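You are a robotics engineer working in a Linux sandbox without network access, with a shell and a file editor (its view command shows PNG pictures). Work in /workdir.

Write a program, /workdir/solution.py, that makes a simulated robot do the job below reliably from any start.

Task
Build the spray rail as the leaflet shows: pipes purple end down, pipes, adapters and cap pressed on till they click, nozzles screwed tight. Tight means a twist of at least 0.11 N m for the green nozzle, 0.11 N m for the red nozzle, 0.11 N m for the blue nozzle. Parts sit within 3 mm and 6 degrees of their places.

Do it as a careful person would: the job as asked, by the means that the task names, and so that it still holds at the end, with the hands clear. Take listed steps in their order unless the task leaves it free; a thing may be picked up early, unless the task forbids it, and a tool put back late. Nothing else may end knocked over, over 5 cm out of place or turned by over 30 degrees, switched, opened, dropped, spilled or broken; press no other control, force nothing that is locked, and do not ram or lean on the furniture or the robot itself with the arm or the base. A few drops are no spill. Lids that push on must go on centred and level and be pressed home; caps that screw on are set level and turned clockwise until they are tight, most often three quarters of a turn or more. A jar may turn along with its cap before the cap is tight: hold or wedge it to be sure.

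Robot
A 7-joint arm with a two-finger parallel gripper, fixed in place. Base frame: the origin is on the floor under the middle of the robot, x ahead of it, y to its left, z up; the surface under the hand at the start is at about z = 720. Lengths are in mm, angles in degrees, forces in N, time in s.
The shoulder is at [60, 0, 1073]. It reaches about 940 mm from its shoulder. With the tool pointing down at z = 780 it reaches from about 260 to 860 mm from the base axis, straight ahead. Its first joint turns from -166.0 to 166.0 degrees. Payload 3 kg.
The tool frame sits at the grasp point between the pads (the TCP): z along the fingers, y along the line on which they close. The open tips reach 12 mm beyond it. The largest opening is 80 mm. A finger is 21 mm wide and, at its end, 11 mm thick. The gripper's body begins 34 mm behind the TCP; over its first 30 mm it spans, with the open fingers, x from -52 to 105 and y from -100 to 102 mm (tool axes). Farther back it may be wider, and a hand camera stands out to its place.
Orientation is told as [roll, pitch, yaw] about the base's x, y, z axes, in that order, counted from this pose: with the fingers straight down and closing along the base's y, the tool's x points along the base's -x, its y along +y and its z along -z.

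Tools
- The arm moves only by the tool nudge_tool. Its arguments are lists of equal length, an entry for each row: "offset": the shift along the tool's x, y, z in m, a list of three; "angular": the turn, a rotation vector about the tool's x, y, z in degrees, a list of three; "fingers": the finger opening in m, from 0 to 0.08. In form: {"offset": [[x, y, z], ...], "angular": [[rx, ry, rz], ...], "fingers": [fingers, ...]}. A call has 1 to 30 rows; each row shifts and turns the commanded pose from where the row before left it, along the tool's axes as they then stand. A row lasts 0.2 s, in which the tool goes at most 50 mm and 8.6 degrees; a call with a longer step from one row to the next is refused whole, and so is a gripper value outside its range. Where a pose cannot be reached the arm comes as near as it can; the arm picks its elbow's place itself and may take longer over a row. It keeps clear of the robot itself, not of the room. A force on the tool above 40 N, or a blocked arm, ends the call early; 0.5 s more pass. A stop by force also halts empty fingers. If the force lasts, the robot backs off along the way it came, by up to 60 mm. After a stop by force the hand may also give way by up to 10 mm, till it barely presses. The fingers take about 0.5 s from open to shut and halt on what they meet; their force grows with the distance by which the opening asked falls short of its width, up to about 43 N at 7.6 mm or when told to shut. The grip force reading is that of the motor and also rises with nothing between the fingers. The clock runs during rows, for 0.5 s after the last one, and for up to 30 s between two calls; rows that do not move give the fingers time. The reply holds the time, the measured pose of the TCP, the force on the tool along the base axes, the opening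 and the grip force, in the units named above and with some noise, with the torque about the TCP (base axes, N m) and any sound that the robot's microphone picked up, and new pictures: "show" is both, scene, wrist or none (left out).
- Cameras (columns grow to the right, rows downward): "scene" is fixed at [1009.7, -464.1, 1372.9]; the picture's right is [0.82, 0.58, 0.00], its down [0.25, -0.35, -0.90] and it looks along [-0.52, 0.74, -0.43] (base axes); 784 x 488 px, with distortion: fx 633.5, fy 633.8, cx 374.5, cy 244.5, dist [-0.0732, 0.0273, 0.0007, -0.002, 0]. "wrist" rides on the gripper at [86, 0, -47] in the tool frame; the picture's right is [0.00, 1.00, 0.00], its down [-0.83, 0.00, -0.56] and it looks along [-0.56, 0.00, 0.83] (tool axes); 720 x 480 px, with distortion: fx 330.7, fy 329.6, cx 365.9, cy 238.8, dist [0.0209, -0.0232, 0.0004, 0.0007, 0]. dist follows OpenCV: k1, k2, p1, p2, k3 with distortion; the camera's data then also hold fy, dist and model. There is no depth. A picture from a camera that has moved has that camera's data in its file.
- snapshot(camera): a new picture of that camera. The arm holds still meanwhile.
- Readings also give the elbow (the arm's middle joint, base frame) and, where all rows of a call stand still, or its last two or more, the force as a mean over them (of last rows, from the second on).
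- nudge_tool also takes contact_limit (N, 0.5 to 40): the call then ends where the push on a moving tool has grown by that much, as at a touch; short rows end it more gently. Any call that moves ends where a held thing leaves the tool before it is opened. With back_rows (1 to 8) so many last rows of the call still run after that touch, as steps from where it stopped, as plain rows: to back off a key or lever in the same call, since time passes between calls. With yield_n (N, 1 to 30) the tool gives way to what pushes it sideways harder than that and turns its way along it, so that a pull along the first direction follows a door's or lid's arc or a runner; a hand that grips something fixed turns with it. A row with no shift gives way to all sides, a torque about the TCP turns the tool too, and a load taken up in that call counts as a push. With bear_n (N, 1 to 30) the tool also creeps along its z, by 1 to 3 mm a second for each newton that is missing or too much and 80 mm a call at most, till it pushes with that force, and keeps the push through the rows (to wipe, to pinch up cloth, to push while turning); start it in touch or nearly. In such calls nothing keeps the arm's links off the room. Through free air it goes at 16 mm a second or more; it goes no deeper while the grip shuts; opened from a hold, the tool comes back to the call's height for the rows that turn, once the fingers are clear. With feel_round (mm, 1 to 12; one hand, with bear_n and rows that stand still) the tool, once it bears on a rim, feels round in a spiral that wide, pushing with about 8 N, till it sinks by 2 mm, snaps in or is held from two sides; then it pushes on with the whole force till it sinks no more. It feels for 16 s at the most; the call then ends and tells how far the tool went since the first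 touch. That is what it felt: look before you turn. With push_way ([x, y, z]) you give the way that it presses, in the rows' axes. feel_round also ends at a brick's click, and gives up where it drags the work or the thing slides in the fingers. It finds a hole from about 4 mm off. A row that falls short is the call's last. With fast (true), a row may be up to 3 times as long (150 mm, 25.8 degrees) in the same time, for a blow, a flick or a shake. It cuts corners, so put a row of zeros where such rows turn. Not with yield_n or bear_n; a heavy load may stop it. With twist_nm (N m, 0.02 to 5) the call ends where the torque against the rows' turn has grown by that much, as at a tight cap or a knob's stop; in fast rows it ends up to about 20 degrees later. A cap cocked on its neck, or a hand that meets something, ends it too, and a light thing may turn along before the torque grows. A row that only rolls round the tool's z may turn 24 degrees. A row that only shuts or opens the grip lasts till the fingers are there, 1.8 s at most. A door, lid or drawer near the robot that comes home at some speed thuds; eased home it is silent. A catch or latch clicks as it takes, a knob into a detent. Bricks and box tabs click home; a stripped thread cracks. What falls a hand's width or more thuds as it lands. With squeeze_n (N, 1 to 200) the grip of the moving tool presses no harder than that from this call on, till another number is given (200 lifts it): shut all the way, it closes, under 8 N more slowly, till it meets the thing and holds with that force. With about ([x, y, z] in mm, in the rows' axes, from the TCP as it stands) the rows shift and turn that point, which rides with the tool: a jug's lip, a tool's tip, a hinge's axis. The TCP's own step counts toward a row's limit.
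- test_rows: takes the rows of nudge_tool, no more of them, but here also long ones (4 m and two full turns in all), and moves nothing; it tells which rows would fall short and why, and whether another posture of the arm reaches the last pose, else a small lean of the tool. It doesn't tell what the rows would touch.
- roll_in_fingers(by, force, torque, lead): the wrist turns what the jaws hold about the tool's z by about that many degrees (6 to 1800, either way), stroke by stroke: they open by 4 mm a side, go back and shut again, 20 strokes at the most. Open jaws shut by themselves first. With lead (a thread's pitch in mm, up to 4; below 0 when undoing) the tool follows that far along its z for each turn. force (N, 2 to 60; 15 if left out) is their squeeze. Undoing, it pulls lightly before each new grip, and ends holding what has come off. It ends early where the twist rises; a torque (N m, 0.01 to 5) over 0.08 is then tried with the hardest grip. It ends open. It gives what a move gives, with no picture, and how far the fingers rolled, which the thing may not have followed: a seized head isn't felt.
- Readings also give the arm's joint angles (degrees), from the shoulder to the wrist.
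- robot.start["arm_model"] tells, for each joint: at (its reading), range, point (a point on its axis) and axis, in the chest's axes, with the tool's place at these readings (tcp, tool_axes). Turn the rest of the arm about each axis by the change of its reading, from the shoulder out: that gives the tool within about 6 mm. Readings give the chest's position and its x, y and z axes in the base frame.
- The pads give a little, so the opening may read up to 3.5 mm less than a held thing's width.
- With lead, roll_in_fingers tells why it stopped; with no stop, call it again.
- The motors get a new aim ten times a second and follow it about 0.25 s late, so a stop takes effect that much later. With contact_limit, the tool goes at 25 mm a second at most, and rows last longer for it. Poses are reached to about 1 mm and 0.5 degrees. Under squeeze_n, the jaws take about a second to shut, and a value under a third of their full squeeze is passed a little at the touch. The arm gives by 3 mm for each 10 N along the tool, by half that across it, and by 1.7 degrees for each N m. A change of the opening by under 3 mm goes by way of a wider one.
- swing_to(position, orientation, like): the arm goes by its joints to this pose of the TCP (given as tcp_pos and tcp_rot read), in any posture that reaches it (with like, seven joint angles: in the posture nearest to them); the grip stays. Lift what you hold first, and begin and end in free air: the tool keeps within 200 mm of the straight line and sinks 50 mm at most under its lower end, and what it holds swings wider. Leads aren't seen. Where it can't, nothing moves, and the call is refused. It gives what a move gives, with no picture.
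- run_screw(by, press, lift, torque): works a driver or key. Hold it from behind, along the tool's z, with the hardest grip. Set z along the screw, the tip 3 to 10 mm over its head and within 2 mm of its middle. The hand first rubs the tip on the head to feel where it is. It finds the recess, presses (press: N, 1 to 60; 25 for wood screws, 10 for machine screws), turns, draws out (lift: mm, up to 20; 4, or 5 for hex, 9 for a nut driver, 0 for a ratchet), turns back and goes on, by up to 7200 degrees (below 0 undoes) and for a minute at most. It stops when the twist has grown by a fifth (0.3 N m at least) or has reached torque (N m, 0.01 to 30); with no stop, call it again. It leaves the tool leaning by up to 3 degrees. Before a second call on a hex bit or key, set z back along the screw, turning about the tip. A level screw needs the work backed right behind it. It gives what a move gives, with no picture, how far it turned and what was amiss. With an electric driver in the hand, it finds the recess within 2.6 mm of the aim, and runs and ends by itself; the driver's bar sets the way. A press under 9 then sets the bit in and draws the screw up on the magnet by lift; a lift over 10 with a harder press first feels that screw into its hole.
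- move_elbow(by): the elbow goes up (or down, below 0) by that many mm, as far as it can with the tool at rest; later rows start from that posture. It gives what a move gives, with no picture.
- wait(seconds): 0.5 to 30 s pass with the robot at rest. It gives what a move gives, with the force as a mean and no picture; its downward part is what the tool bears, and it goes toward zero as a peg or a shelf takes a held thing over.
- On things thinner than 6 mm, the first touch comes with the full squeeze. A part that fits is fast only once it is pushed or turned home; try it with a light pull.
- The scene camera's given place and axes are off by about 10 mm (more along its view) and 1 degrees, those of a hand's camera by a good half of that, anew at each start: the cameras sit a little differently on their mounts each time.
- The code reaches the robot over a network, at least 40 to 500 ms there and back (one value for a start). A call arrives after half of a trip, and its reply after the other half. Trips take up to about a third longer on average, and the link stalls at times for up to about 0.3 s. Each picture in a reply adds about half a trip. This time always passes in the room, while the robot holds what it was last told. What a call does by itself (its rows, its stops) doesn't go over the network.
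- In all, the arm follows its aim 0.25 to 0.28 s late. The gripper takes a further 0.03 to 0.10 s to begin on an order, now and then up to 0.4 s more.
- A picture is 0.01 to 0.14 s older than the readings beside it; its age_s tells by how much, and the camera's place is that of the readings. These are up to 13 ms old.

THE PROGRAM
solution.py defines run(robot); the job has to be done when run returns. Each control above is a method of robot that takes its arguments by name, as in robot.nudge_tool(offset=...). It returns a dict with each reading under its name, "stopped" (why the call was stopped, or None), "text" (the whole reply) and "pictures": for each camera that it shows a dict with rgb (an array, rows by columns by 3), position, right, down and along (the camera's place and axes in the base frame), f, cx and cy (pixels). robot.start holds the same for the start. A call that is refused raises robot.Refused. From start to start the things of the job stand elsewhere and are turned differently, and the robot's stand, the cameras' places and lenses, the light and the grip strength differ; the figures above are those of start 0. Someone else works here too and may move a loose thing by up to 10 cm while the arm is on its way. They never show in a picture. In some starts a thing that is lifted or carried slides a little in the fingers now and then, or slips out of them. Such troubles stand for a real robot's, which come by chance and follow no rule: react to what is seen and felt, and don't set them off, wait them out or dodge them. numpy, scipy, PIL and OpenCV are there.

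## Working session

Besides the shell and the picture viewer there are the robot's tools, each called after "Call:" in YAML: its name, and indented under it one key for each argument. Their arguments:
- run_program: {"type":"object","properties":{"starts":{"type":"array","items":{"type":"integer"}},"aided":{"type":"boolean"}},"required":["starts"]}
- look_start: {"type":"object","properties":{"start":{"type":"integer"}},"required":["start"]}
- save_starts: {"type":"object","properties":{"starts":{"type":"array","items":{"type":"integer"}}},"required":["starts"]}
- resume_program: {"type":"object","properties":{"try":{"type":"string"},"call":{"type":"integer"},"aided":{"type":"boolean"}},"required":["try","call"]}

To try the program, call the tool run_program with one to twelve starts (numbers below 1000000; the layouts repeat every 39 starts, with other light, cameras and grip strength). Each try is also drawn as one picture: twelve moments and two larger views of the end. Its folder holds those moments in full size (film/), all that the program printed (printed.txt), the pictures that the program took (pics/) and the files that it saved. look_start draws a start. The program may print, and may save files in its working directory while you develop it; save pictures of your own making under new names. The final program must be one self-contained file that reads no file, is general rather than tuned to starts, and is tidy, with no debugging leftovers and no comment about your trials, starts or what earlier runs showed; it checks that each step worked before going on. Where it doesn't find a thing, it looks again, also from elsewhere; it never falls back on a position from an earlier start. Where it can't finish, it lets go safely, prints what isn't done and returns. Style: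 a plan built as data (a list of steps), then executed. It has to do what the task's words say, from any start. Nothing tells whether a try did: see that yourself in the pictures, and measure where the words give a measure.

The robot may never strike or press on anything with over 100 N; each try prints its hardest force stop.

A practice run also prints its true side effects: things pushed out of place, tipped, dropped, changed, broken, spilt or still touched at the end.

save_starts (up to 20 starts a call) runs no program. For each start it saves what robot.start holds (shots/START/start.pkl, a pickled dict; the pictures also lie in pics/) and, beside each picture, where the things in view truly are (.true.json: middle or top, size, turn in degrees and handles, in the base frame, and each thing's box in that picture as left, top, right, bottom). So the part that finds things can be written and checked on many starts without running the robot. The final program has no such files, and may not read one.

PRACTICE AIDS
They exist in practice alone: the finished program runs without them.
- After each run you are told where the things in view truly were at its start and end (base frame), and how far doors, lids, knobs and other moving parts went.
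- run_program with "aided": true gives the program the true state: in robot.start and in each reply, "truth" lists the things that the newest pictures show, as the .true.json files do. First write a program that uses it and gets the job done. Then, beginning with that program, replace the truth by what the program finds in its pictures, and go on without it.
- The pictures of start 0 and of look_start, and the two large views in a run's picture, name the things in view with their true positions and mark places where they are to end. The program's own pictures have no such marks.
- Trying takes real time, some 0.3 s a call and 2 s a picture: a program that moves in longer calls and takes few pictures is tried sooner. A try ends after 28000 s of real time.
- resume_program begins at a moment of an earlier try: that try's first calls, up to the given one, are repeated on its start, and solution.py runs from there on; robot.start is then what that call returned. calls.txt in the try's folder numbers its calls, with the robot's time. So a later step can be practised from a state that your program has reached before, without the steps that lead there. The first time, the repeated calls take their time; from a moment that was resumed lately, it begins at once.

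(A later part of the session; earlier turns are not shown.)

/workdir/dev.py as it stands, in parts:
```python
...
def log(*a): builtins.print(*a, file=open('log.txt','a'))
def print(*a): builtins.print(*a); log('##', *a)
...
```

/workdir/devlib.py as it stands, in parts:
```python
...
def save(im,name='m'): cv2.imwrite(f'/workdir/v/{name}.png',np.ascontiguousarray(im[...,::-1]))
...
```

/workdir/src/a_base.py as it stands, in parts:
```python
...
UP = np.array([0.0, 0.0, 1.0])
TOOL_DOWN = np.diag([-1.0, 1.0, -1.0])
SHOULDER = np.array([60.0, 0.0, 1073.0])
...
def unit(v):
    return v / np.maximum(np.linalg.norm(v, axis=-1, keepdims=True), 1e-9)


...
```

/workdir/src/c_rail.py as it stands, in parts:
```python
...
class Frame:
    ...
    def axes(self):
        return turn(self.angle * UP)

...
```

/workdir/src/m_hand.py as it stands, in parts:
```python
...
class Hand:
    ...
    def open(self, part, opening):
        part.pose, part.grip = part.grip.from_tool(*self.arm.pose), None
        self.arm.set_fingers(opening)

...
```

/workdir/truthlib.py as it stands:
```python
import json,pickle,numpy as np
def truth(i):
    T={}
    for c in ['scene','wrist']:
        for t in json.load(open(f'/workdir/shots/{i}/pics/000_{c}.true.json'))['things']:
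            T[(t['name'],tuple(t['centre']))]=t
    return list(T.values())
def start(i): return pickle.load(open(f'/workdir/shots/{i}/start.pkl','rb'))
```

Call:
run_program:
  starts: [6,13,15,18,19,20,21,22]
  aided: true

```text
start 6: the program ran to its end; ended at 1285 s after 832 calls; force stops 0; side effects: none; picture: runs/029_start6/film.png
truly, at the start (base frame, mm): yellow screen middle [291.0, 338.0, 733.0], turned -105.0 degrees; yellow screen middle [413.0, 609.0, 733.0], turned -58.0 degrees; yellow screen middle [422.0, 533.0, 733.0], turned 111.0 degrees; long riser middle [110.0, 765.0, 792.0], turned -58.0 degrees; short riser middle [349.0, 632.0, 757.0], turned -22.0 degrees; medium riser middle [109.0, 629.0, 770.0], turned -59.0 degrees; stub pipe middle [56.0, 614.0, 746.0], turned -147.0 degrees; black adapter middle [234.0, 274.0, 741.0], turned -144.0 degrees; purple adapter middle [177.0, 838.0, 741.0], turned -130.0 degrees; grey adapter middle [174.0, 467.0, 741.0], turned -27.0 degrees; green nozzle middle [196.0, 404.0, 731.0], turned 137.0 degrees; red nozzle middle [316.0, 402.0, 731.0], turned -125.0 degrees; blue nozzle middle [491.0, 505.0, 731.0], turned 84.0 degrees; flush cap middle [425.0, 387.0, 733.0], turned 173.0 degrees; screen board middle [452.0, 318.0, 729.0], turned -45.0 degrees; spray rail leaflet middle [477.0, 726.0, 853.0], turned -43.0 degrees
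truly, at the end (base frame, mm): long riser middle [212.0, 658.0, 841.0], turned -67.0 degrees; short riser middle [276.0, 594.0, 816.0], turned 8.0 degrees; medium riser middle [339.0, 530.0, 828.0], turned -109.0 degrees; stub pipe middle [403.0, 467.0, 804.0], turned 122.0 degrees; black adapter middle [212.0, 658.0, 906.0], turned -135.0 degrees; purple adapter middle [276.0, 594.0, 856.0], turned -94.0 degrees; grey adapter middle [339.0, 530.0, 881.0], turned -45.0 degrees; green nozzle middle [212.0, 658.0, 928.0], turned 101.0 degrees; red nozzle middle [276.0, 594.0, 878.0], turned -115.0 degrees; blue nozzle middle [339.0, 530.0, 903.0], turned 91.0 degrees; flush cap middle [403.0, 467.0, 824.0], turned 173.0 degrees; screen board middle [452.0, 318.0, 729.0], turned -45.0 degrees; spray rail leaflet middle [477.0, 726.0, 853.0], turned -43.0 degrees
truly, parts that move: brown mailer left inner wall turns from 90 (shut) to 0 (open) degrees: 0 at the start, 0 to 0 on the way, 0 at the end
The spray rail is built.

start 13: the program ran to its end; ended at 426 s after 341 calls; force stops 0; side effects: none; picture: runs/029_start13/film.png
truly, at the start (base frame, mm): yellow screen middle [393.0, 287.0, 733.0], turned -95.0 degrees; yellow screen middle [408.0, 369.0, 733.0], turned 147.0 degrees; yellow screen middle [521.0, 444.0, 733.0], turned 166.0 degrees; long riser middle [256.0, 706.0, 792.0], turned -42.0 degrees; short riser middle [161.0, 695.0, 733.0], turned -148.0 degrees; medium riser middle [219.0, 409.0, 770.0], turned 146.0 degrees; stub pipe middle [51.0, 660.0, 746.0], turned -176.0 degrees; black adapter middle [579.0, 403.0, 741.0], turned -78.0 degrees; purple adapter middle [157.0, 393.0, 741.0], turned -53.0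 degrees; grey adapter middle [117.0, 686.0, 741.0], turned -147.0 degrees; green nozzle middle [393.0, 212.0, 731.0], turned -158.0 degrees; red nozzle middle [211.0, 523.0, 731.0], turned 68.0 degrees; blue nozzle middle [326.0, 458.0, 731.0], turned 156.0 degrees; flush cap middle [622.0, 336.0, 733.0], turned -81.0 degrees
truly, at the end (base frame, mm): yellow screen middle [393.0, 287.0, 733.0], turned -95.0 degrees; yellow screen middle [408.0, 369.0, 733.0], turned 147.0 degrees; yellow screen middle [521.0, 444.0, 733.0], turned 166.0 degrees; long riser middle [256.0, 706.0, 792.0], turned -42.0 degrees; short riser middle [507.0, 50.0, 757.0], turned -166.0 degrees; black adapter middle [579.0, 403.0, 741.0], turned -78.0 degrees; grey adapter middle [636.0, 63.0, 741.0], turned -137.0 degrees; green nozzle middle [393.0, 212.0, 731.0], turned -158.0 degrees; blue nozzle middle [326.0, 458.0, 731.0], turned 156.0 degrees; flush cap middle [622.0, 336.0, 733.0], turned -81.0 degrees; screen board middle [523.0, 248.0, 729.0], turned -45.0 degrees; blue tape spool middle [725.0, 81.0, 728.0], turned -45.0 degrees; brown mailer left inner wall middle [711.0, -57.0, 721.0], turned to 0.0 degrees (shut 90.0, open 0.0); brown mailer left wall top middle [733.0, -80.0, 721.0], turned to 0.0 degrees (shut 90.0, open 0.0); brown mailer left outer wall middle [756.0, -103.0, 721.0], turned to -0.0 degrees (shut 90.0, open 0.0); red washer tin middle [810.0, 53.0, 728.0], turned -45.0 degrees
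truly, parts that move: brown mailer left inner wall turns from 90 (shut) to 0 (open) degrees: 0 at the start, 0 to 0 on the way, 0 at the end; brown mailer left wall top turns from 90 (shut) to 0 (open) degrees: 0 at the start, 0 to 0 on the way, 0 at the end; brown mailer left outer wall turns from 90 (shut) to 0 (open) degrees: -0 at the start, -0 to -0 on the way, -0 at the end
short riser: the arm could not reach a place
short riser: it did not come up freely
Stopped: the arm could not reach a place
Not done: short riser, long riser, stub pipe, medium riser, purple adapter, black adapter, grey adapter, first screen, second screen, third screen, red nozzle, blue nozzle, green nozzle, flush cap

start 15: the program ran to its end; ended at 1273 s after 763 calls; force stops 0; side effects: none; picture: runs/029_start15/film.png
truly, at the start (base frame, mm): yellow screen middle [415.0, 373.0, 733.0], turned -176.0 degrees; yellow screen middle [471.0, 313.0, 733.0], turned -171.0 degrees; yellow screen middle [772.0, 301.0, 733.0], turned -8.0 degrees; long riser middle [327.0, 706.0, 792.0], turned -35.0 degrees; short riser middle [258.0, 781.0, 757.0], turned -176.0 degrees; medium riser middle [178.0, 798.0, 770.0], turned -58.0 degrees; stub pipe middle [500.0, 393.0, 746.0], turned 69.0 degrees; black adapter middle [491.0, 619.0, 741.0], turned 136.0 degrees; purple adapter middle [357.0, 452.0, 741.0], turned -21.0 degrees; grey adapter middle [541.0, 338.0, 741.0], turned 25.0 degrees; green nozzle middle [612.0, 361.0, 731.0], turned 156.0 degrees; red nozzle middle [647.0, 180.0, 731.0], turned 12.0 degrees; blue nozzle middle [410.0, 516.0, 731.0], turned 140.0 degrees; flush cap middle [668.0, 493.0, 733.0], turned -85.0 degrees; peg board middle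 [272.0, 627.0, 733.0], turned -35.0 degrees
truly, at the end (base frame, mm): long riser middle [389.0, 622.0, 841.0], turned -35.0 degrees; short riser middle [452.0, 559.0, 816.0], turned 174.0 degrees; medium riser middle [516.0, 495.0, 828.0], turned 141.0 degrees; stub pipe middle [580.0, 431.0, 804.0], turned 89.0 degrees; black adapter middle [389.0, 622.0, 906.0], turned -148.0 degrees; purple adapter middle [452.0, 559.0, 856.0], turned -19.0 degrees; grey adapter middle [516.0, 495.0, 881.0], turned 30.0 degrees; green nozzle middle [389.0, 622.0, 928.0], turned 107.0 degrees; red nozzle middle [452.0, 559.0, 878.0], turned 18.0 degrees; blue nozzle middle [516.0, 495.0, 903.0], turned 148.0 degrees; flush cap middle [580.0, 431.0, 824.0], turned -45.0 degrees; screen board middle [629.0, 283.0, 729.0], turned -45.0 degrees; spray rail leaflet middle [577.0, 780.0, 853.0], turned -57.0 degrees
truly, parts that move: brown mailer left inner wall turns from 90 (shut) to 0 (open) degrees: 0 at the start, 0 to 0 on the way, 0 at the end
The spray rail is built.

start 18: the program ran to its end; ended at 1244 s after 765 calls; force stops 0; side effects: none; picture: runs/029_start18/film.png
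truly, at the start (base frame, mm): yellow screen middle [593.0, 325.0, 733.0], turned 18.0 degrees; yellow screen middle [413.0, 300.0, 741.0], turned 93.0 degrees; yellow screen middle [476.0, 321.0, 733.0], turned 124.0 degrees; long riser middle [299.0, 711.0, 792.0], turned -57.0 degrees; short riser middle [254.0, 296.0, 757.0], turned 118.0 degrees; medium riser middle [202.0, 487.0, 770.0], turned -71.0 degrees; stub pipe middle [34.0, 670.0, 746.0], turned 28.0 degrees; black adapter middle [72.0, 477.0, 741.0], turned -28.0 degrees; purple adapter middle [372.0, 338.0, 741.0], turned -33.0 degrees; grey adapter middle [393.0, 626.0, 741.0], turned -68.0 degrees; green nozzle middle [468.0, 533.0, 731.0], turned 114.0 degrees; red nozzle middle [600.0, 200.0, 731.0], turned 97.0 degrees; blue nozzle middle [275.0, 430.0, 731.0], turned 48.0 degrees; flush cap middle [150.0, 442.0, 733.0], turned 121.0 degrees; screen board middle [399.0, 235.0, 729.0], turned -30.0 degrees
truly, at the end (base frame, mm): long riser middle [283.0, 587.0, 841.0], turned -67.0 degrees; short riser middle [346.0, 523.0, 816.0], turned 128.0 degrees; medium riser middle [410.0, 460.0, 828.0], turned -81.0 degrees; stub pipe middle [474.0, 396.0, 804.0], turned -13.0 degrees; black adapter middle [283.0, 587.0, 906.0], turned -59.0 degrees; purple adapter middle [346.0, 523.0, 856.0], turned 61.0 degrees; grey adapter middle [410.0, 460.0, 881.0], turned -2.0 degrees; green nozzle middle [283.0, 587.0, 928.0], turned 170.0 degrees; red nozzle middle [346.0, 523.0, 878.0], turned 97.0 degrees; blue nozzle middle [410.0, 460.0, 903.0], turned 39.0 degrees; flush cap middle [474.0, 396.0, 824.0], turned 111.0 degrees; screen board middle [399.0, 235.0, 729.0], turned -30.0 degrees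; spray rail leaflet middle [491.0, 735.0, 853.0], turned -46.0 degrees
truly, parts that move: brown mailer left inner wall turns from 90 (shut) to 0 (open) degrees: 0 at the start, 0 to 0 on the way, 0 at the end
second screen: something has been moved
blue nozzle: something has been moved
The spray rail is built.

start 19: the program ran to its end; ended at 692 s after 916 calls; force stops 0; side effects: none; picture: runs/029_start19/film.png
truly, at the start (base frame, mm): yellow screen middle [346.0, -356.0, 733.0], turned -90.0 degrees; yellow screen middle [376.0, -312.0, 733.0], turned -114.0 degrees; yellow screen middle [224.0, -419.0, 733.0], turned 2.0 degrees; long riser middle [806.0, -280.0, 792.0], turned -129.0 degrees; short riser middle [700.0, -78.0, 757.0], turned 91.0 degrees; medium riser middle [529.0, -112.0, 770.0], turned -79.0 degrees; stub pipe middle [628.0, -413.0, 746.0], turned -14.0 degrees; black adapter middle [559.0, -165.0, 741.0], turned -41.0 degrees; purple adapter middle [428.0, -133.0, 741.0], turned 121.0 degrees; grey adapter middle [700.0, -327.0, 741.0], turned -4.0 degrees; green nozzle middle [343.0, -466.0, 731.0], turned -41.0 degrees; red nozzle middle [282.0, -315.0, 731.0], turned 158.0 degrees; blue nozzle middle [449.0, -256.0, 731.0], turned -47.0 degrees; flush cap middle [323.0, -400.0, 733.0], turned 143.0 degrees
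truly, at the end (base frame, mm): short riser middle [27.0, -598.0, 757.0], turned -95.0 degrees; medium riser middle [529.0, -112.0, 770.0], turned -79.0 degrees; purple adapter middle [428.0, -133.0, 741.0], turned 121.0 degrees; grey adapter middle [112.0, -514.0, 741.0], turned 154.0 degrees; red nozzle middle [282.0, -315.0, 731.0], turned 158.0 degrees; brown mailer left inner wall middle [-22.0, -746.0, 721.0], turned to 0.0 degrees (shut 90.0, open 0.0); blue tape spool middle [117.0, -760.0, 728.0], turned -135.0 degrees; brown mailer left wall top middle [-45.0, -769.0, 721.0], turned to 0.0 degrees (shut 90.0, open 0.0); brown mailer left front ear middle [-132.0, -740.0, 721.0], turned to -0.0 degrees (shut 90.0, open 0.0); brown mailer left outer wall middle [-68.0, -792.0, 721.0], turned to -0.0 degrees (shut 90.0, open 0.0); screen board middle [283.0, -559.0, 729.0], turned -135.0 degrees; red washer tin middle [88.0, -845.0, 728.0], turned -135.0 degrees; brown mailer left back ear middle [-16.0, -856.0, 721.0], turned to 0.0 degrees (shut 90.0, open 0.0); brown mailer left lid wing middle [36.0, -922.0, 721.0], turned to 0.0 degrees (shut 90.0, open 0.0); brown mailer front wall middle [-213.0, -820.0, 721.0], turned to 0.0 degrees (shut 90.0, open 0.0); brown mailer middle [-154.0, -878.0, 721.0], turned -135.0 degrees
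truly, parts that move: brown mailer left inner wall turns from 90 (shut) to 0 (open) degrees: 0 at the start, 0 to 0 on the way, 0 at the end; brown mailer left wall top turns from 90 (shut) to 0 (open) degrees: 0 at the start, 0 to 0 on the way, 0 at the end; brown mailer left front ear turns from 90 (shut) to 0 (open) degrees: -0 at the start, -0 to -0 on the way, -0 at the end; brown mailer left outer wall turns from 90 (shut) to 0 (open) degrees: -0 at the start, -0 to -0 on the way, -0 at the end; brown mailer left back ear turns from 90 (shut) to 0 (open) degrees: 0 at the start, 0 to 0 on the way, 0 at the end; brown mailer left lid wing turns from 90 (shut) to 0 (open) degrees: 0 at the start, 0 to 0 on the way, 0 at the end; brown mailer front wall turns from 90 (shut) to 0 (open) degrees: 0 at the start, 0 to 0 on the way, 0 at the end
short riser: the arm was stopped on its way (stopped in row 1: the held thing left the tool; the commanded pose is now the measured one)
short riser: the arm could not reach a place
Stopped: the arm could not reach a place
Not done: short riser, long riser, stub pipe, medium riser, purple adapter, black adapter, grey adapter, first screen, second screen, third screen, red nozzle, blue nozzle, green nozzle, flush cap

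start 20: the program ran to its end; ended at 1229 s after 761 calls; force stops 0; side effects: none; picture: runs/029_start20/film.png
truly, at the start (base frame, mm): yellow screen middle [372.0, 430.0, 733.0], turned -57.0 degrees; yellow screen middle [338.0, 257.0, 733.0], turned -149.0 degrees; yellow screen middle [204.0, 342.0, 733.0], turned 106.0 degrees; long riser middle [124.0, 768.0, 792.0], turned -45.0 degrees; short riser middle [63.0, 535.0, 757.0], turned -128.0 degrees; medium riser middle [73.0, 461.0, 770.0], turned 95.0 degrees; stub pipe middle [58.0, 606.0, 746.0], turned -171.0 degrees; black adapter middle [269.0, 234.0, 741.0], turned -146.0 degrees; purple adapter middle [-48.0, 723.0, 741.0], turned -154.0 degrees; grey adapter middle [34.0, 802.0, 741.0], turned -145.0 degrees; green nozzle middle [232.0, 557.0, 731.0], turned -25.0 degrees; red nozzle middle [447.0, 186.0, 731.0], turned -70.0 degrees; blue nozzle middle [537.0, 441.0, 731.0], turned -66.0 degrees; flush cap middle [548.0, 252.0, 733.0], turned 123.0 degrees
truly, at the end (base frame, mm): long riser middle [212.0, 658.0, 841.0], turned -55.0 degrees; short riser middle [276.0, 594.0, 816.0], turned -76.0 degrees; medium riser middle [339.0, 530.0, 828.0], turned 75.0 degrees; stub pipe middle [403.0, 467.0, 804.0], turned 146.0 degrees; black adapter middle [212.0, 658.0, 906.0], turned -110.0 degrees; purple adapter middle [276.0, 594.0, 856.0], turned 160.0 degrees; grey adapter middle [339.0, 530.0, 881.0], turned -145.0 degrees; green nozzle middle [212.0, 658.0, 928.0], turned 24.0 degrees; red nozzle middle [276.0, 594.0, 878.0], turned -51.0 degrees; blue nozzle middle [339.0, 530.0, 903.0], turned -41.0 degrees; flush cap middle [403.0, 467.0, 824.0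], turned 163.0 degrees; screen board middle [452.0, 318.0, 729.0], turned -45.0 degrees; spray rail leaflet middle [378.0, 772.0, 853.0], turned -44.0 degrees
truly, parts that move: brown mailer left inner wall turns from 90 (shut) to 0 (open) degrees: 0 at the start, 0 to 0 on the way, 0 at the end
The spray rail is built.

start 21: the program ran to its end; ended at 1048 s after 711 calls; force stops 0; side effects: none; picture: runs/029_start21/film.png
truly, at the start (base frame, mm): yellow screen middle [280.0, 240.0, 733.0], turned -125.0 degrees; yellow screen middle [752.0, 326.0, 733.0], turned 122.0 degrees; yellow screen middle [401.0, 223.0, 733.0], turned 119.0 degrees; long riser middle [231.0, 597.0, 792.0], turned -45.0 degrees; short riser middle [167.0, 431.0, 757.0], turned 155.0 degrees; medium riser middle [147.0, 380.0, 770.0], turned 127.0 degrees; stub pipe middle [286.0, 666.0, 746.0], turned 154.0 degrees; black adapter middle [438.0, 87.0, 741.0], turned 118.0 degrees; purple adapter middle [346.0, 348.0, 741.0], turned -41.0 degrees; grey adapter middle [381.0, 161.0, 741.0], turned 60.0 degrees; green nozzle middle [372.0, 264.0, 731.0], turned 68.0 degrees; red nozzle middle [458.0, 546.0, 731.0], turned -124.0 degrees; blue nozzle middle [240.0, 403.0, 731.0], turned 72.0 degrees; flush cap middle [432.0, 282.0, 733.0], turned -76.0 degrees; spray rail leaflet middle [638.0, 606.0, 853.0], turned -50.0 degrees; peg board middle [163.0, 529.0, 733.0], turned -45.0 degrees
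truly, at the end (base frame, mm): long riser middle [354.0, 516.0, 841.0], turned -55.0 degrees; short riser middle [417.0, 453.0, 816.0], turned 165.0 degrees; medium riser middle [481.0, 389.0, 828.0], turned 97.0 degrees; stub pipe middle [544.0, 325.0, 804.0], turned 114.0 degrees; black adapter middle [354.0, 516.0, 906.0], turned 154.0 degrees; purple adapter middle [417.0, 453.0, 856.0], turned -28.0 degrees; grey adapter middle [481.0, 389.0, 881.0], turned 76.0 degrees; green nozzle middle [354.0, 516.0, 928.0], turned 88.0 degrees; red nozzle middle [417.0, 453.0, 878.0], turned -98.0 degrees; blue nozzle middle [481.0, 389.0, 903.0], turned 23.0 degrees; flush cap middle [544.0, 325.0, 824.0], turned -35.0 degrees; screen board middle [594.0, 177.0, 729.0], turned -45.0 degrees; spray rail leaflet middle [638.0, 606.0, 853.0], turned -50.0 degrees
The spray rail is built.

start 22: the program ran to its end; ended at 1531 s after 781 calls; force stops 0; side effects: none; picture: runs/029_start22/film.png
truly, at the start (base frame, mm): yellow screen middle [534.0, 406.0, 733.0], turned -65.0 degrees; yellow screen middle [384.0, 414.0, 733.0], turned -166.0 degrees; yellow screen middle [632.0, 478.0, 733.0], turned 84.0 degrees; long riser middle [274.0, 785.0, 792.0], turned -60.0 degrees; short riser middle [295.0, 632.0, 757.0], turned -180.0 degrees; medium riser middle [220.0, 618.0, 770.0], turned 68.0 degrees; stub pipe middle [127.0, 529.0, 746.0], turned -126.0 degrees; black adapter middle [418.0, 716.0, 741.0], turned 23.0 degrees; purple adapter middle [441.0, 427.0, 741.0], turned 17.0 degrees; grey adapter middle [575.0, 526.0, 741.0], turned -113.0 degrees; green nozzle middle [699.0, 467.0, 731.0], turned 30.0 degrees; red nozzle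 middle [534.0, 343.0, 731.0], turned 86.0 degrees; blue nozzle middle [181.0, 579.0, 731.0], turned 155.0 degrees; flush cap middle [289.0, 488.0, 733.0], turned 89.0 degrees; peg board middle [191.0, 737.0, 733.0], turned -60.0 degrees
truly, at the end (base frame, mm): long riser middle [353.0, 658.0, 841.0], turned -26.0 degrees; short riser middle [417.0, 594.0, 816.0], turned -120.0 degrees; medium riser middle [481.0, 530.0, 828.0], turned 43.0 degrees; stub pipe middle [544.0, 467.0, 804.0], turned -136.0 degrees; black adapter middle [353.0, 658.0, 906.0], turned -112.0 degrees; purple adapter middle [417.0, 594.0, 856.0], turned 35.0 degrees; grey adapter middle [481.0, 530.0, 881.0], turned -66.0 degrees; green nozzle middle [353.0, 658.0, 928.0], turned 65.0 degrees; red nozzle middle [417.0, 594.0, 878.0], turned 15.0 degrees; blue nozzle middle [481.0, 530.0, 903.0], turned 97.0 degrees; flush cap middle [544.0, 467.0, 824.0], turned 89.0 degrees; screen board middle [594.0, 318.0, 729.0], turned -45.0 degrees; spray rail leaflet middle [611.0, 736.0, 853.0], turned -48.0 degrees
first screen: something has been moved
The spray rail is built.
```

```bash
cd /workdir; for s in 13 19; do echo == $s; grep -v "snap \|^       \|test_rows" runs/029_start$s/log.txt | grep -B14 -A7 -m1 "could not reach" | sed 's/ Mz [-0-9.]*//; s/out of reach, approached as far as the arm can/OOR/' | cut -c1-250; grep -c test_rows runs/029_start$s/log.txt; done
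```

```text
== 13
c318 t383.1 raise_elbow<go_over<take [507.0, 47.2, 933.8] [-0.4, -20.2, 50.0] F [-0.3, -0.1, -1.1] gap 42.5 J [150, -16, -152, 122, -164, -33, 114] ['OOR: row 1']
c319 t384.5 picture<look<check [507.0, 47.2, 933.8] [-0.4, -20.2, 50.0] F [0.9, -0.2, -1.1] gap 42.5 J [150, -16, -152, 122, -164, -33, 114] 
   CHECK True pip 0.60 ada 0.36 noz 0.50 scr 0.48
c321 t388.0 move_freely<take<fetch [506.0, 47.3, 839.7] [0.4, -19.9, 49.8] F [-0.1, -0.1, -0.2] gap 42.5 J [154, -27, -158, 123, -161, -22, 107] 
c322 t389.4 picture<look<check [505.9, 47.4, 839.8] [0.4, -19.9, 49.8] F [-0.1, -0.1, 0.7] gap 42.5 J [154, -27, -158, 123, -161, -22, 107] 
   CHECK True pip 0.51 ada 0.41 noz 0.44 scr 0.52
c324 t393.1 move_freely<settle<close_in [507.1, 46.8, 806.4] [0.2, -20.2, 49.9] F [-0.9, 0.5, -0.6] gap 42.5 J [156, -31, -162, 123, -154, -19, 97] 
c325 t395.2 move_freely<settle<close_in [506.4, 46.0, 783.8] [-0.4, -20.0, 50.2] F [-1.6, 0.5, -0.8] gap 42.5 J [155, -34, -161, 123, -154, -16, 96] 
c326 t396.9 set_fingers<shut_on<close_in [506.2, 46.1, 783.9] [-0.3, -19.8, 50.1] F [-0.3, -0.1, -0.3] gap 26.0 J [156, -34, -162, 122, -154, -16, 96] 
   GRIP short riser [21.1, 0.0, 60.3] [-33.9, -0.0, -94.1] TRUE [507.0, 47.0, 757.0] tilt 0 err [-0.4, -0.6, 0.5]
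c327 t399.0 lift<fetch<offer [505.9, 46.5, 809.9] [-0.2, -19.8, 50.1] F [-0.2, -0.2, -0.1] gap 26.0 J [157, -30, -163, 123, -154, -19, 97] 
c328 t401.5 move_freely<go_over<go_to [505.0, 46.6, 934.8] [-0.6, -20.3, 50.1] F [-1.0, 0.6, 0.5] gap 26.0 J [150, -15, -153, 122, -163, -33, 113] ['OOR: row 6 (row 6: joint 5, 6 at its end (1 is at the shoulder); short by 15.0 mm and 0']
c329 t402.6 move_freely<go_over<go_to [505.0, 46.7, 937.6] [-0.6, -20.3, 50.1] F [-0.5, -0.3, 0.4] gap 26.0 J [150, -15, -152, 122, -163, -33, 113] ['OOR: row 1 (row 1: joint 5, 6 at its end (1 is at the shoulder); short by 13.0 mm and 1']
c330 t403.6 move_freely<go_over<go_to [505.0, 46.6, 939.5] [-0.6, -20.3, 50.1] F [-0.2, 0.1, -0.5] gap 26.0 J [150, -15, -152, 122, -163, -33, 113] ['OOR: row 1 (row 1: joint 5, 6 at its end (1 is at the shoulder); short by 11.0 mm and 1']
## short riser: the arm could not reach a place
c331 t405.1 lift<recover<execute [503.2, 47.5, 946.6] [-1.3, -20.6, 50.4] F [-0.4, 0.4, -1.2] gap 26.0 J [150, -13, -152, 123, -162, -33, 112] ['OOR: row 3 (row 3: joint 5, 6 at its end (1 is at the shoulder); short by 6.0 mm and 1.']
## short riser: it did not come up freely
c332 t412.0 recover<execute<execute [504.2, 48.7, 799.6] [-1.6, -21.0, 50.0] F [0.0, 0.1, -0.4] gap 26.0 J [153, -31, -158, 125, -157, -15, 100] 
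c333 t413.9 recover<execute<execute [504.3, 48.8, 784.1] [-1.6, -21.0, 50.0] F [0.3, -0.2, 1.5] gap 26.0 J [152, -34, -158, 124, -157, -13, 98] ["stopped in row 5: the force on the tool changed by as much as was asked; the commanded pose now lies on 
c334 t415.1 set_fingers<recover<execute [504.4, 48.8, 784.1] [-1.6, -21.0, 50.0] F [-0.1, 0.7, 0.3] gap 38.2 J [152, -34, -158, 124, -157, -13, 98] 
c335 t417.0 recover<execute<execute [504.0, 48.8, 824.4] [-1.6, -20.9, 50.0] F [-0.5, -0.3, 0.3] gap 38.2 J [154, -28, -159, 125, -155, -18, 99] 
c336 t419.0 move_freely<go_over<go_to [504.7, 48.5, 889.7] [-1.5, -21.0, 50.0] F [0.7, -0.1, -0.1] gap 80.1 J [157, -19, -161, 125, -156, -26, 103] 
125
== 19
c129 t313.6 move_freely<go_to<hover [19.9, -590.6, 824.7] [0.1, -40.2, -50.0] F [-0.3, -0.3, 0.0] gap 25.2 J [-136, 50, 30, 100, -140, -23, 76] 
c130 t314.9 picture<look<hover [19.9, -590.5, 824.5] [0.2, -40.1, -50.0] F [0.1, 0.4, -0.1] gap 25.2 J [-136, 50, 30, 100, -140, -23, 76] 
   HELD short riser [29.1, -0.0, 61.1] [-55.4, -0.0, -83.3] pip 0.05 pip 0.07 pip 0.39 pip 0.39 TRUE [28.0, -600.0, 796.0] tilt 3 err [0.3, -0.3, 0.3]
c132 t317.5 move_freely<set_down<restage [19.7, -591.5, 806.5] [0.0, -33.8, -50.2] F [-0.6, 0.1, -0.2] gap 25.2 J [-124, 48, 19, 96, -141, -26, 83] 
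c133 t320.5 set_down<restage<fetch [22.0, -592.1, 787.8] [0.0, -33.8, -50.1] F [-0.1, 0.4, 0.6] gap 25.2 J [-124, 51, 19, 96, -140, -24, 81] ["stopped in row 11: the force on the tool changed by as much as was asked; the commanded pose now lies on th
c134 t321.7 set_fingers<open<let_go [23.0, -592.3, 787.7] [-0.1, -33.8, -49.6] F [-0.5, 0.2, -0.9] gap 42.4 J [-124, 51, 19, 96, -140, -24, 81] 
c135 t323.8 move_freely<let_go<set_down [23.9, -591.8, 843.0] [-0.1, -33.8, -49.6] F [0.4, 0.1, -0.4] gap 42.4 J [-121, 44, 15, 98, -139, -29, 84] 
c136 t325.1 picture<look<check [23.6, -592.2, 842.8] [0.0, -33.8, -49.6] F [0.3, 0.1, 0.2] gap 42.4 J [-121, 44, 15, 98, -139, -29, 84] 
   CHECK True pip 0.55 ada 0.30
   PLAN short riser cpu 39.9 None
c906 t679.5 move_freely<go_over<go_to [22.7, -591.9, 905.7] [0.2, -33.5, -49.9] F [0.8, -0.4, 0.6] gap 80.1 J [-125, 38, 24, 95, -154, -33, 102] 
c907 t680.8 move_freely<go_over<go_to [25.5, -590.4, 908.1] [4.4, -32.5, -57.9] F [-0.4, -0.2, -0.7] gap 80.1 J [-128, 39, 30, 94, -163, -33, 117] ['OOR: row 2 (row 2: joint 5, 6, 7 at its end (1 is at the shoulder); short by 4.0 mm and']
c908 t682.1 move_freely<go_over<go_to [28.4, -588.6, 908.9] [6.8, -32.1, -61.9] F [-0.2, 0.5, 0.4] gap 80.1 J [-127, 39, 29, 95, -162, -33, 119] ['OOR: row 2 (row 2: joint 5, 6, 7 at its end (1 is at the shoulder); short by 6.0 mm and']
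c909 t683.4 move_freely<go_over<go_to [31.0, -586.4, 908.1] [9.3, -31.2, -67.4] F [-1.1, -0.2, -0.5] gap 80.1 J [-124, 37, 24, 96, -156, -32, 120] ['OOR: row 2 (row 2: joint 6, 7 at its end (1 is at the shoulder); short by 3.0 mm and 4.']
## short riser: the arm could not reach a place
c910 t684.5 set_fingers<recover<execute [31.1, -586.5, 908.3] [9.2, -31.3, -67.4] F [0.0, 0.3, 0.8] gap 80.1 J [-124, 37, 24, 96, -156, -32, 120] 
c911 t685.7 recover<execute<execute [31.5, -585.6, 917.1] [9.2, -31.7, -67.4] F [-0.5, 0.4, -0.1] gap 80.1 J [-124, 36, 24, 97, -156, -33, 119] ['OOR: row 2 (row 2: joint 6, 7 at its end (1 is at the shoulder); short by 7.0 mm and 0.']
c912 t687.1 move_freely<go_over<go_to [34.0, -584.4, 916.9] [10.9, -31.1, -71.1] F [0.5, 0.1, -0.5] gap 80.1 J [-122, 35, 21, 98, -152, -33, 120] ['OOR: row 2 (row 2: joint 6, 7 at its end (1 is at the shoulder); short by 4.0 mm and 5.']
c913 t688.4 move_freely<go_over<go_to [36.2, -581.5, 916.1] [12.5, -30.6, -74.9] F [0.2, -1.1, -0.9] gap 80.1 J [-120, 34, 18, 100, -148, -32, 120] ['OOR: row 2 (row 2: joint 6, 7 at its end (1 is at the shoulder); short by 3.0 mm and 5.']
c914 t689.7 move_freely<go_over<go_to [38.0, -579.9, 916.4] [14.1, -30.0, -78.3] F [0.2, -1.3, -1.2] gap 80.1 J [-118, 33, 16, 101, -144, -32, 120] ['OOR: row 2 (row 2: joint 6, 7 at its end (1 is at the shoulder); short by 4.0 mm and 5.']
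## Stopped: the arm could not reach a place
c915 t690.8 set_fingers<run<run [38.0, -579.2, 916.6] [14.1, -30.1, -78.1] F [0.6, -0.1, -0.5] gap 80.1 J [-119, 33, 16, 101, -144, -32, 120] 
762
```

```bash
cd /workdir; cat > t1.py <<'E'
from devlib import *
import re
def bend(position,axes):
    outward=unit((position-SHOULDER)*[1,1,0]); along=axes[:,2]; forearm=position-SHOULDER
    for _ in range(3):
        left = unit(np.cross(forearm, along))
        wrist = position - 210 * along - 88 * np.cross(along, left)
        reach = wrist - SHOULDER; length = np.linalg.norm(reach)
        b = np.arccos(min((length ** 2 + 393 ** 2 - 327 ** 2) / (2 * length * 393), 1)) + np.radians(12)
        forearm = np.cos(b) * reach / length - np.sin(b) * unit(UP - reach * reach[2] / length ** 2)
    return np.degrees(np.arctan2(forearm@outward,-forearm[2])-np.arctan2(along@outward,-along[2]))
def simple(position,axes):
    flange = position - 207 * axes[:, 2] - SHOULDER
    outward=unit(flange*[1,1,0])
    return np.linalg.norm(flange[:2]),flange[2],np.degrees(np.arcsin(axes[:,2]@outward)),np.degrees(np.arcsin(axes[:,2]@np.cross(UP,outward)))
R=[]
for f in sorted(glob.glob('runs/02[6-9]*/log.txt')):
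    first=True
    for l in open(f):
        m=re.match(r'c(\d+) t\S+ (\S+) (\[.*?\]) (\[.*?\]) F .* J (\[.*?\])',l)
        if not m: continue
        pos=np.array(eval(m[3])); ax=Rotation.from_euler('xyz',eval(m[4]),degrees=True).as_matrix()@TOOL_DOWN; J=eval(m[5])
        bad=abs(J[4])>90 or J[5]<8 or abs(J[2])>70
        if bad and first: print(f[5:-8],m[1],m[2][:40],pos.round(),'J',J,'bend %.0f'%bend(pos,ax),np.round(simple(pos,ax)))
        first=not bad
        if not bad and 'bear' not in m[2] and 'roll' not in m[2]: R.append([*simple(pos,ax),bend(pos,ax),*J])
R=np.array(R); np.save('R.npy',R)
inpl=np.degrees(np.arctan(np.tan(np.radians(R[:,10]))*np.cos(np.radians(R[:,9]))))
k=(abs(R[:,7])<12)&(R[:,10]<80); print(k.sum(),np.percentile((R[:,4]-inpl)[k],[1,10,50,90,99]))
A=np.c_[np.ones(len(R)),R[:,0],R[:,1],R[:,2]]; c=np.linalg.lstsq(A[k],inpl[k],rcond=None)[0]; print(c.tolist(),np.percentile((A@c-inpl)[k],[1,10,50,90,99]))
k2=k&(inpl<30); c=np.linalg.lstsq(A[k2],inpl[k2],rcond=None)[0]; print(k2.sum(),c.tolist(),np.percentile((A@c-inpl)[k2],[1,10,50,90,99]))
print(np.percentile(R[:,4],[0,0.1,1,5,10,50]))
E
python t1.py
```

```text
026_start7 406 set_down<put_aside<recover [335. 418. 736.] J [44, 33, 10, 136, -2, 6, -45] bend 7 [ 482. -131.    5.    5.]
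027_start11 131 move_freely<settle<close_in [290. 319. 762.] J [53, 20, 1, 155, -4, 5, -42] bend 6 [ 392. -104.    0.   -0.]
027_start11 265 move_freely<go_to<hover [307. 374. 784.] J [30, 24, 28, 140, 105, 10, -149] bend -8 [ 380. -110.   17.   24.]
027_start11 793 move_freely<settle<close_in [380. 234. 762.] J [30, 20, 3, 154, -10, 6, -36] bend 7 [ 397. -104.   -0.    0.]
027_start12 255 move_freely<settle<close_in [380. 250. 751.] J [28, 23, 5, 151, -20, 6, -27] bend 6 [ 405. -115.    0.   -0.]
027_start12 575 move_freely<settle<close_in [204. 387. 738.] J [57, 26, 6, 148, -26, 6, -21] bend 5 [ 414. -128.   -0.    0.]
027_start14 159 move_freely<take<fetch [338. 508. 795.] J [60, 30, -1, 129, -18, 6, 28] bend 6 [526. -78.  15.  -3.]
027_start14 276 move_freely<take<fetch [456. 411. 804.] J [33, 29, 12, 134, 2, -2, -19] bend -2 [502. -74.  19.   5.]
027_start14 476 move_freely<settle<close_in [358. 248. 759.] J [32, 20, 4, 155, -17, 5, -38] bend 5 [ 388. -107.    0.   -0.]
027_start14 574 move_freely<settle<close_in [303. 283. 759.] J [38, 20, 6, 157, -23, 5, -24] bend 5 [ 375. -107.   -0.    0.]
027_start5 53 set_down<restage<keep_in_reach [648. 120. 751.] J [-17, 44, 30, 119, 50, 7, -107] bend 2 [ 538. -143.   16.   25.]
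027_start8 355 move_freely<settle<close_in [209. 390. 738.] J [60, 26, 5, 148, -19, 6, -27] bend 6 [ 417. -128.    0.    0.]
027_start8 495 move_freely<settle<close_in [160. 416. 738.] J [70, 27, 4, 147, -14, 7, -33] bend 7 [ 428. -128.    0.    0.]
028_start1 182 move_freely<settle<close_in [397. 245. 740.] J [41, 26, -2, 149, 10, 6, -62] bend 6 [ 417. -126.   -0.   -0.]
028_start1 267 move_freely<settle<close_in [430. 172. 750.] J [30, 23, -2, 151, 13, 6, -55] bend 6 [ 409. -116.   -0.    0.]
028_start1 700 move_freely<settle<close_in [355. 294. 742.] J [38, 26, 4, 149, -14, 6, -34] bend 6 [ 417. -125.   -0.    0.]
028_start13 137 set_down<restage<fetch [310. 331. 743.] J [54, 25, -1, 149, 1, 6, -38] bend 7 [ 417. -123.   -0.   -0.]
028_start13 162 move_freely<settle<close_in [306. 330. 743.] J [54, 25, 0, 150, 2, 5, -38] bend 6 [ 412. -123.   -0.    0.]
028_start13 205 set_down<restage<fetch [309. 332. 743.] J [54, 25, -1, 150, 3, 6, -39] bend 6 [ 416. -123.   -0.    0.]
028_start13 230 move_freely<settle<close_in [309. 333. 744.] J [55, 25, -1, 150, 3, 5, -39] bend 6 [ 415. -123.    0.   -0.]
028_start13 274 set_down<restage<fetch [310. 331. 744.] J [54, 25, -1, 149, 4, 6, -40] bend 7 [ 416. -123.   -0.    0.]
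028_start13 299 move_freely<settle<close_in [309. 332. 744.] J [54, 25, -1, 150, 3, 6, -39] bend 6 [ 415. -123.   -0.    0.]
028_start13 340 set_down<restage<fetch [310. 331. 743.] J [55, 25, -1, 149, 6, 5, -41] bend 6 [ 415. -123.    0.    0.]
028_start13 365 move_freely<settle<close_in [312. 330. 743.] J [56, 25, -2, 149, 6, 6, -42] bend 6 [ 416. -123.   -0.    0.]
028_start13 407 set_down<restage<fetch [310. 332. 743.] J [56, 25, -2, 149, 8, 6, -42] bend 6 [ 417. -123.   -0.    0.]
028_start13 432 move_freely<settle<close_in [304. 332. 744.] J [57, 25, -2, 150, 6, 5, -40] bend 6 [ 412. -122.    0.   -0.]
028_start13 476 set_down<restage<fetch [310. 331. 744.] J [58, 25, -3, 149, 9, 6, -44] bend 7 [ 416. -122.   -0.   -0.]
028_start13 501 move_freely<settle<close_in [312. 331. 743.] J [57, 25, -2, 149, 11, 6, -46] bend 6 [ 416. -123.    0.    0.]
028_start13 544 set_down<restage<fetch [309. 332. 743.] J [55, 25, -1, 149, 5, 6, -41] bend 6 [ 416. -123.   -0.    0.]
028_start13 569 move_freely<settle<close_in [302. 332. 742.] J [56, 25, -1, 150, 4, 5, -39] bend 5 [ 410. -124.    0.   -0.]
028_start13 610 set_down<restage<fetch [309. 331. 743.] J [56, 25, -1, 149, 5, 6, -40] bend 6 [ 415. -123.   -0.   -0.]
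028_start13 635 move_freely<settle<close_in [306. 331. 744.] J [56, 25, -1, 150, 5, 5, -41] bend 5 [ 412. -122.    0.    0.]
028_start13 707 set_fingers<shut_on<close_in [308. 359. 743.] J [56, 26, -1, 146, 1, 7, -80] bend 8 [ 435. -123.    0.   -0.]
028_start13 748 set_down<restage<fetch [310. 332. 744.] J [57, 25, -2, 149, 9, 6, -44] bend 6 [ 416. -122.   -0.   -0.]
028_start13 773 move_freely<settle<close_in [309. 331. 743.] J [56, 25, -1, 149, 8, 6, -44] bend 6 [ 415. -123.   -0.    0.]
028_start13 815 set_down<restage<fetch [310. 332. 743.] J [58, 25, -2, 149, 9, 6, -44] bend 6 [ 415. -123.    0.   -0.]
028_start13 840 move_freely<settle<close_in [310. 332. 743.] J [59, 25, -3, 149, 11, 6, -45] bend 6 [ 416. -123.   -0.   -0.]
028_start13 885 set_down<restage<fetch [310. 332. 742.] J [59, 25, -3, 149, 15, 6, -48] bend 6 [ 415. -124.    0.    0.]
028_start13 910 move_freely<settle<close_in [310. 331. 743.] J [61, 25, -4, 149, 15, 6, -48] bend 6 [ 415. -123.   -0.   -0.]
028_start13 953 set_down<restage<fetch [309. 332. 743.] J [63, 25, -6, 149, 21, 6, -53] bend 6 [ 415. -123.   -0.   -0.]
028_start13 978 move_freely<settle<close_in [309. 332. 743.] J [64, 25, -6, 149, 22, 6, -54] bend 6 [ 414. -123.    0.   -0.]
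028_start13 1021 set_down<restage<fetch [310. 332. 744.] J [61, 25, -4, 149, 18, 6, -50] bend 6 [ 415. -123.    0.    0.]
028_start13 1046 move_freely<settle<close_in [309. 331. 743.] J [62, 25, -5, 149, 18, 6, -50] bend 6 [ 415. -123.   -0.   -0.]
028_start16 302 move_freely<take<fetch [460. 328. 806.] J [35, 23, 6, 141, 18, 1, -27] bend 1 [464. -67.  15.   3.]
028_start16 360 move_freely<settle<close_in [280. 319. 759.] J [53, 20, 1, 155, -4, 5, -12] bend 5 [ 388. -107.   -0.    0.]
028_start6 75 move_freely<go_to<hover [459. 121. 785.] J [24, 18, -1, 146, 93, 12, -129] bend -5 [369. -93.  12.  15.]
028_start6 339 move_freely<settle<close_in [463. 122. 739.] J [28, 27, -6, 147, 22, 7, -60] bend 6 [ 421. -127.   -0.   -0.]
028_start6 365 move_freely<take<fetch [231. 275. 797.] J [56, 6, 1, 168, -2, 5, -40] bend 6 [324. -69.   0.  -0.]
028_start9 541 move_freely<settle<close_in [335. 293. 760.] J [49, 21, -1, 153, 4, 6, -46] bend 7 [ 401. -107.    0.   -0.]
029_start13 153 move_freely<go_over<go_to [500.  39. 950.] J [92, -40, -110, 137, -140, -18, 64] bend -7 [347.  10.  20.  43.]
029_start15 539 move_freely<take<fetch [407. 514. 793.] J [63, 35, -6, 123, 5, 2, 4] bend 2 [550. -86.  20.  -3.]
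029_start18 112 move_freely<settle<close_in [254. 297. 784.] J [47, 12, 6, 162, -14, 6, -32] bend 6 [354. -82.  -0.  -0.]
029_start19 118 move_freely<take<restage [658. -28. 800.] J [10, 33, -8, 120, -98, 35, -35] bend -13 [ 507. -139.   21.  -42.]
029_start19 127 move_freely<go_over<go_to [  24. -594.  946.] J [-134, 36, 32, 98, -149, -33, 95] bend 7 [507.  31.  22.  32.]
029_start20 52 move_freely<settle<close_in [372. 430. 753.] J [73, 34, -12, 132, 38, 7, -25] bend 4 [ 496. -116.   10.   -1.]
029_start20 224 move_freely<take<fetch [271. 233. 796.] J [78, 7, -22, 169, 27, 6, -61] bend 5 [314. -70.  -0.  -0.]
029_start20 292 move_freely<settle<close_in [339. 255. 750.] J [60, 22, -9, 154, 40, 5, -78] bend 3 [ 377. -116.    0.   -0.]
029_start20 318 move_freely<settle<close_in [204. 342. 771.] J [83, 17, -9, 158, 28, 6, -64] bend 5 [369. -95.   1.  -0.]
029_start20 633 move_freely<take<fetch [231. 555. 793.] J [87, 32, -16, 128, -32, 6, 66] bend 5 [523. -86.  16. -12.]
029_start21 221 move_freely<settle<close_in [438.  86. 762.] J [25, 20, -7, 155, 21, 6, -72] bend 6 [ 388. -104.   -0.   -0.]
029_start21 249 move_freely<settle<close_in [379. 159. 762.] J [32, 18, -2, 160, 17, 2, -56] bend 2 [ 356. -105.    0.    0.]
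029_start21 278 move_freely<settle<close_in [402. 222. 750.] J [40, 23, -4, 151, 16, 6, -59] bend 6 [ 408. -116.   -0.    0.]
029_start21 304 move_freely<settle<close_in [278. 240. 773.] J [51, 13, 0, 166, 12, 1, -51] bend 1 [325. -93.  -0.   0.]
029_start21 593 move_freely<settle<close_in [373. 264. 737.] J [28, 27, 6, 149, -30, 5, 3] bend 4 [ 409. -129.    0.    0.]
029_start22 303 move_freely<take<fetch [534. 408. 805.] J [34, 34, 6, 123, 1, 4, -12] bend 4 [555. -74.  20.   3.]
029_start22 325 move_freely<take<fetch [534. 406. 805.] J [33, 34, 7, 123, 2, 4, -14] bend 4 [554. -73.  20.   4.]
029_start6 79 move_freely<set_down<restage [464.  88. 763.] J [21, 22, -4, 145, 97, 15, -138] bend -5 [ 370. -115.   11.   17.]
029_start6 268 move_freely<settle<close_in [466.  92. 740.] J [26, 26, -7, 148, 30, 7, -70] bend 5 [ 415. -126.    0.    0.]
029_start6 295 move_freely<take<fetch [233. 272. 797.] J [64, 6, -5, 168, 4, 5, -44] bend 6 [322. -69.   0.  -0.]
029_start6 419 move_freely<settle<close_in [291. 337. 749.] J [61, 24, -3, 151, 9, 5, -51] bend 6 [ 407. -117.    0.   -0.]
4200 [-2.85 -0.23  0.29  0.77  0.99]
[-22.43048538910872, 0.10449518737574244, 0.10755284895715746, -1.0876926093816408] [-13.36  -4.14   1.27   2.27   2.75]
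1246 [-17.608305631145413, 0.09443819466787098, 0.11467733769605774, -0.9188580235277847] [-8.33 -2.28  0.4   1.51  5.01]
[-5.74 -1.85  9.16 13.92 18.59 45.25]
```

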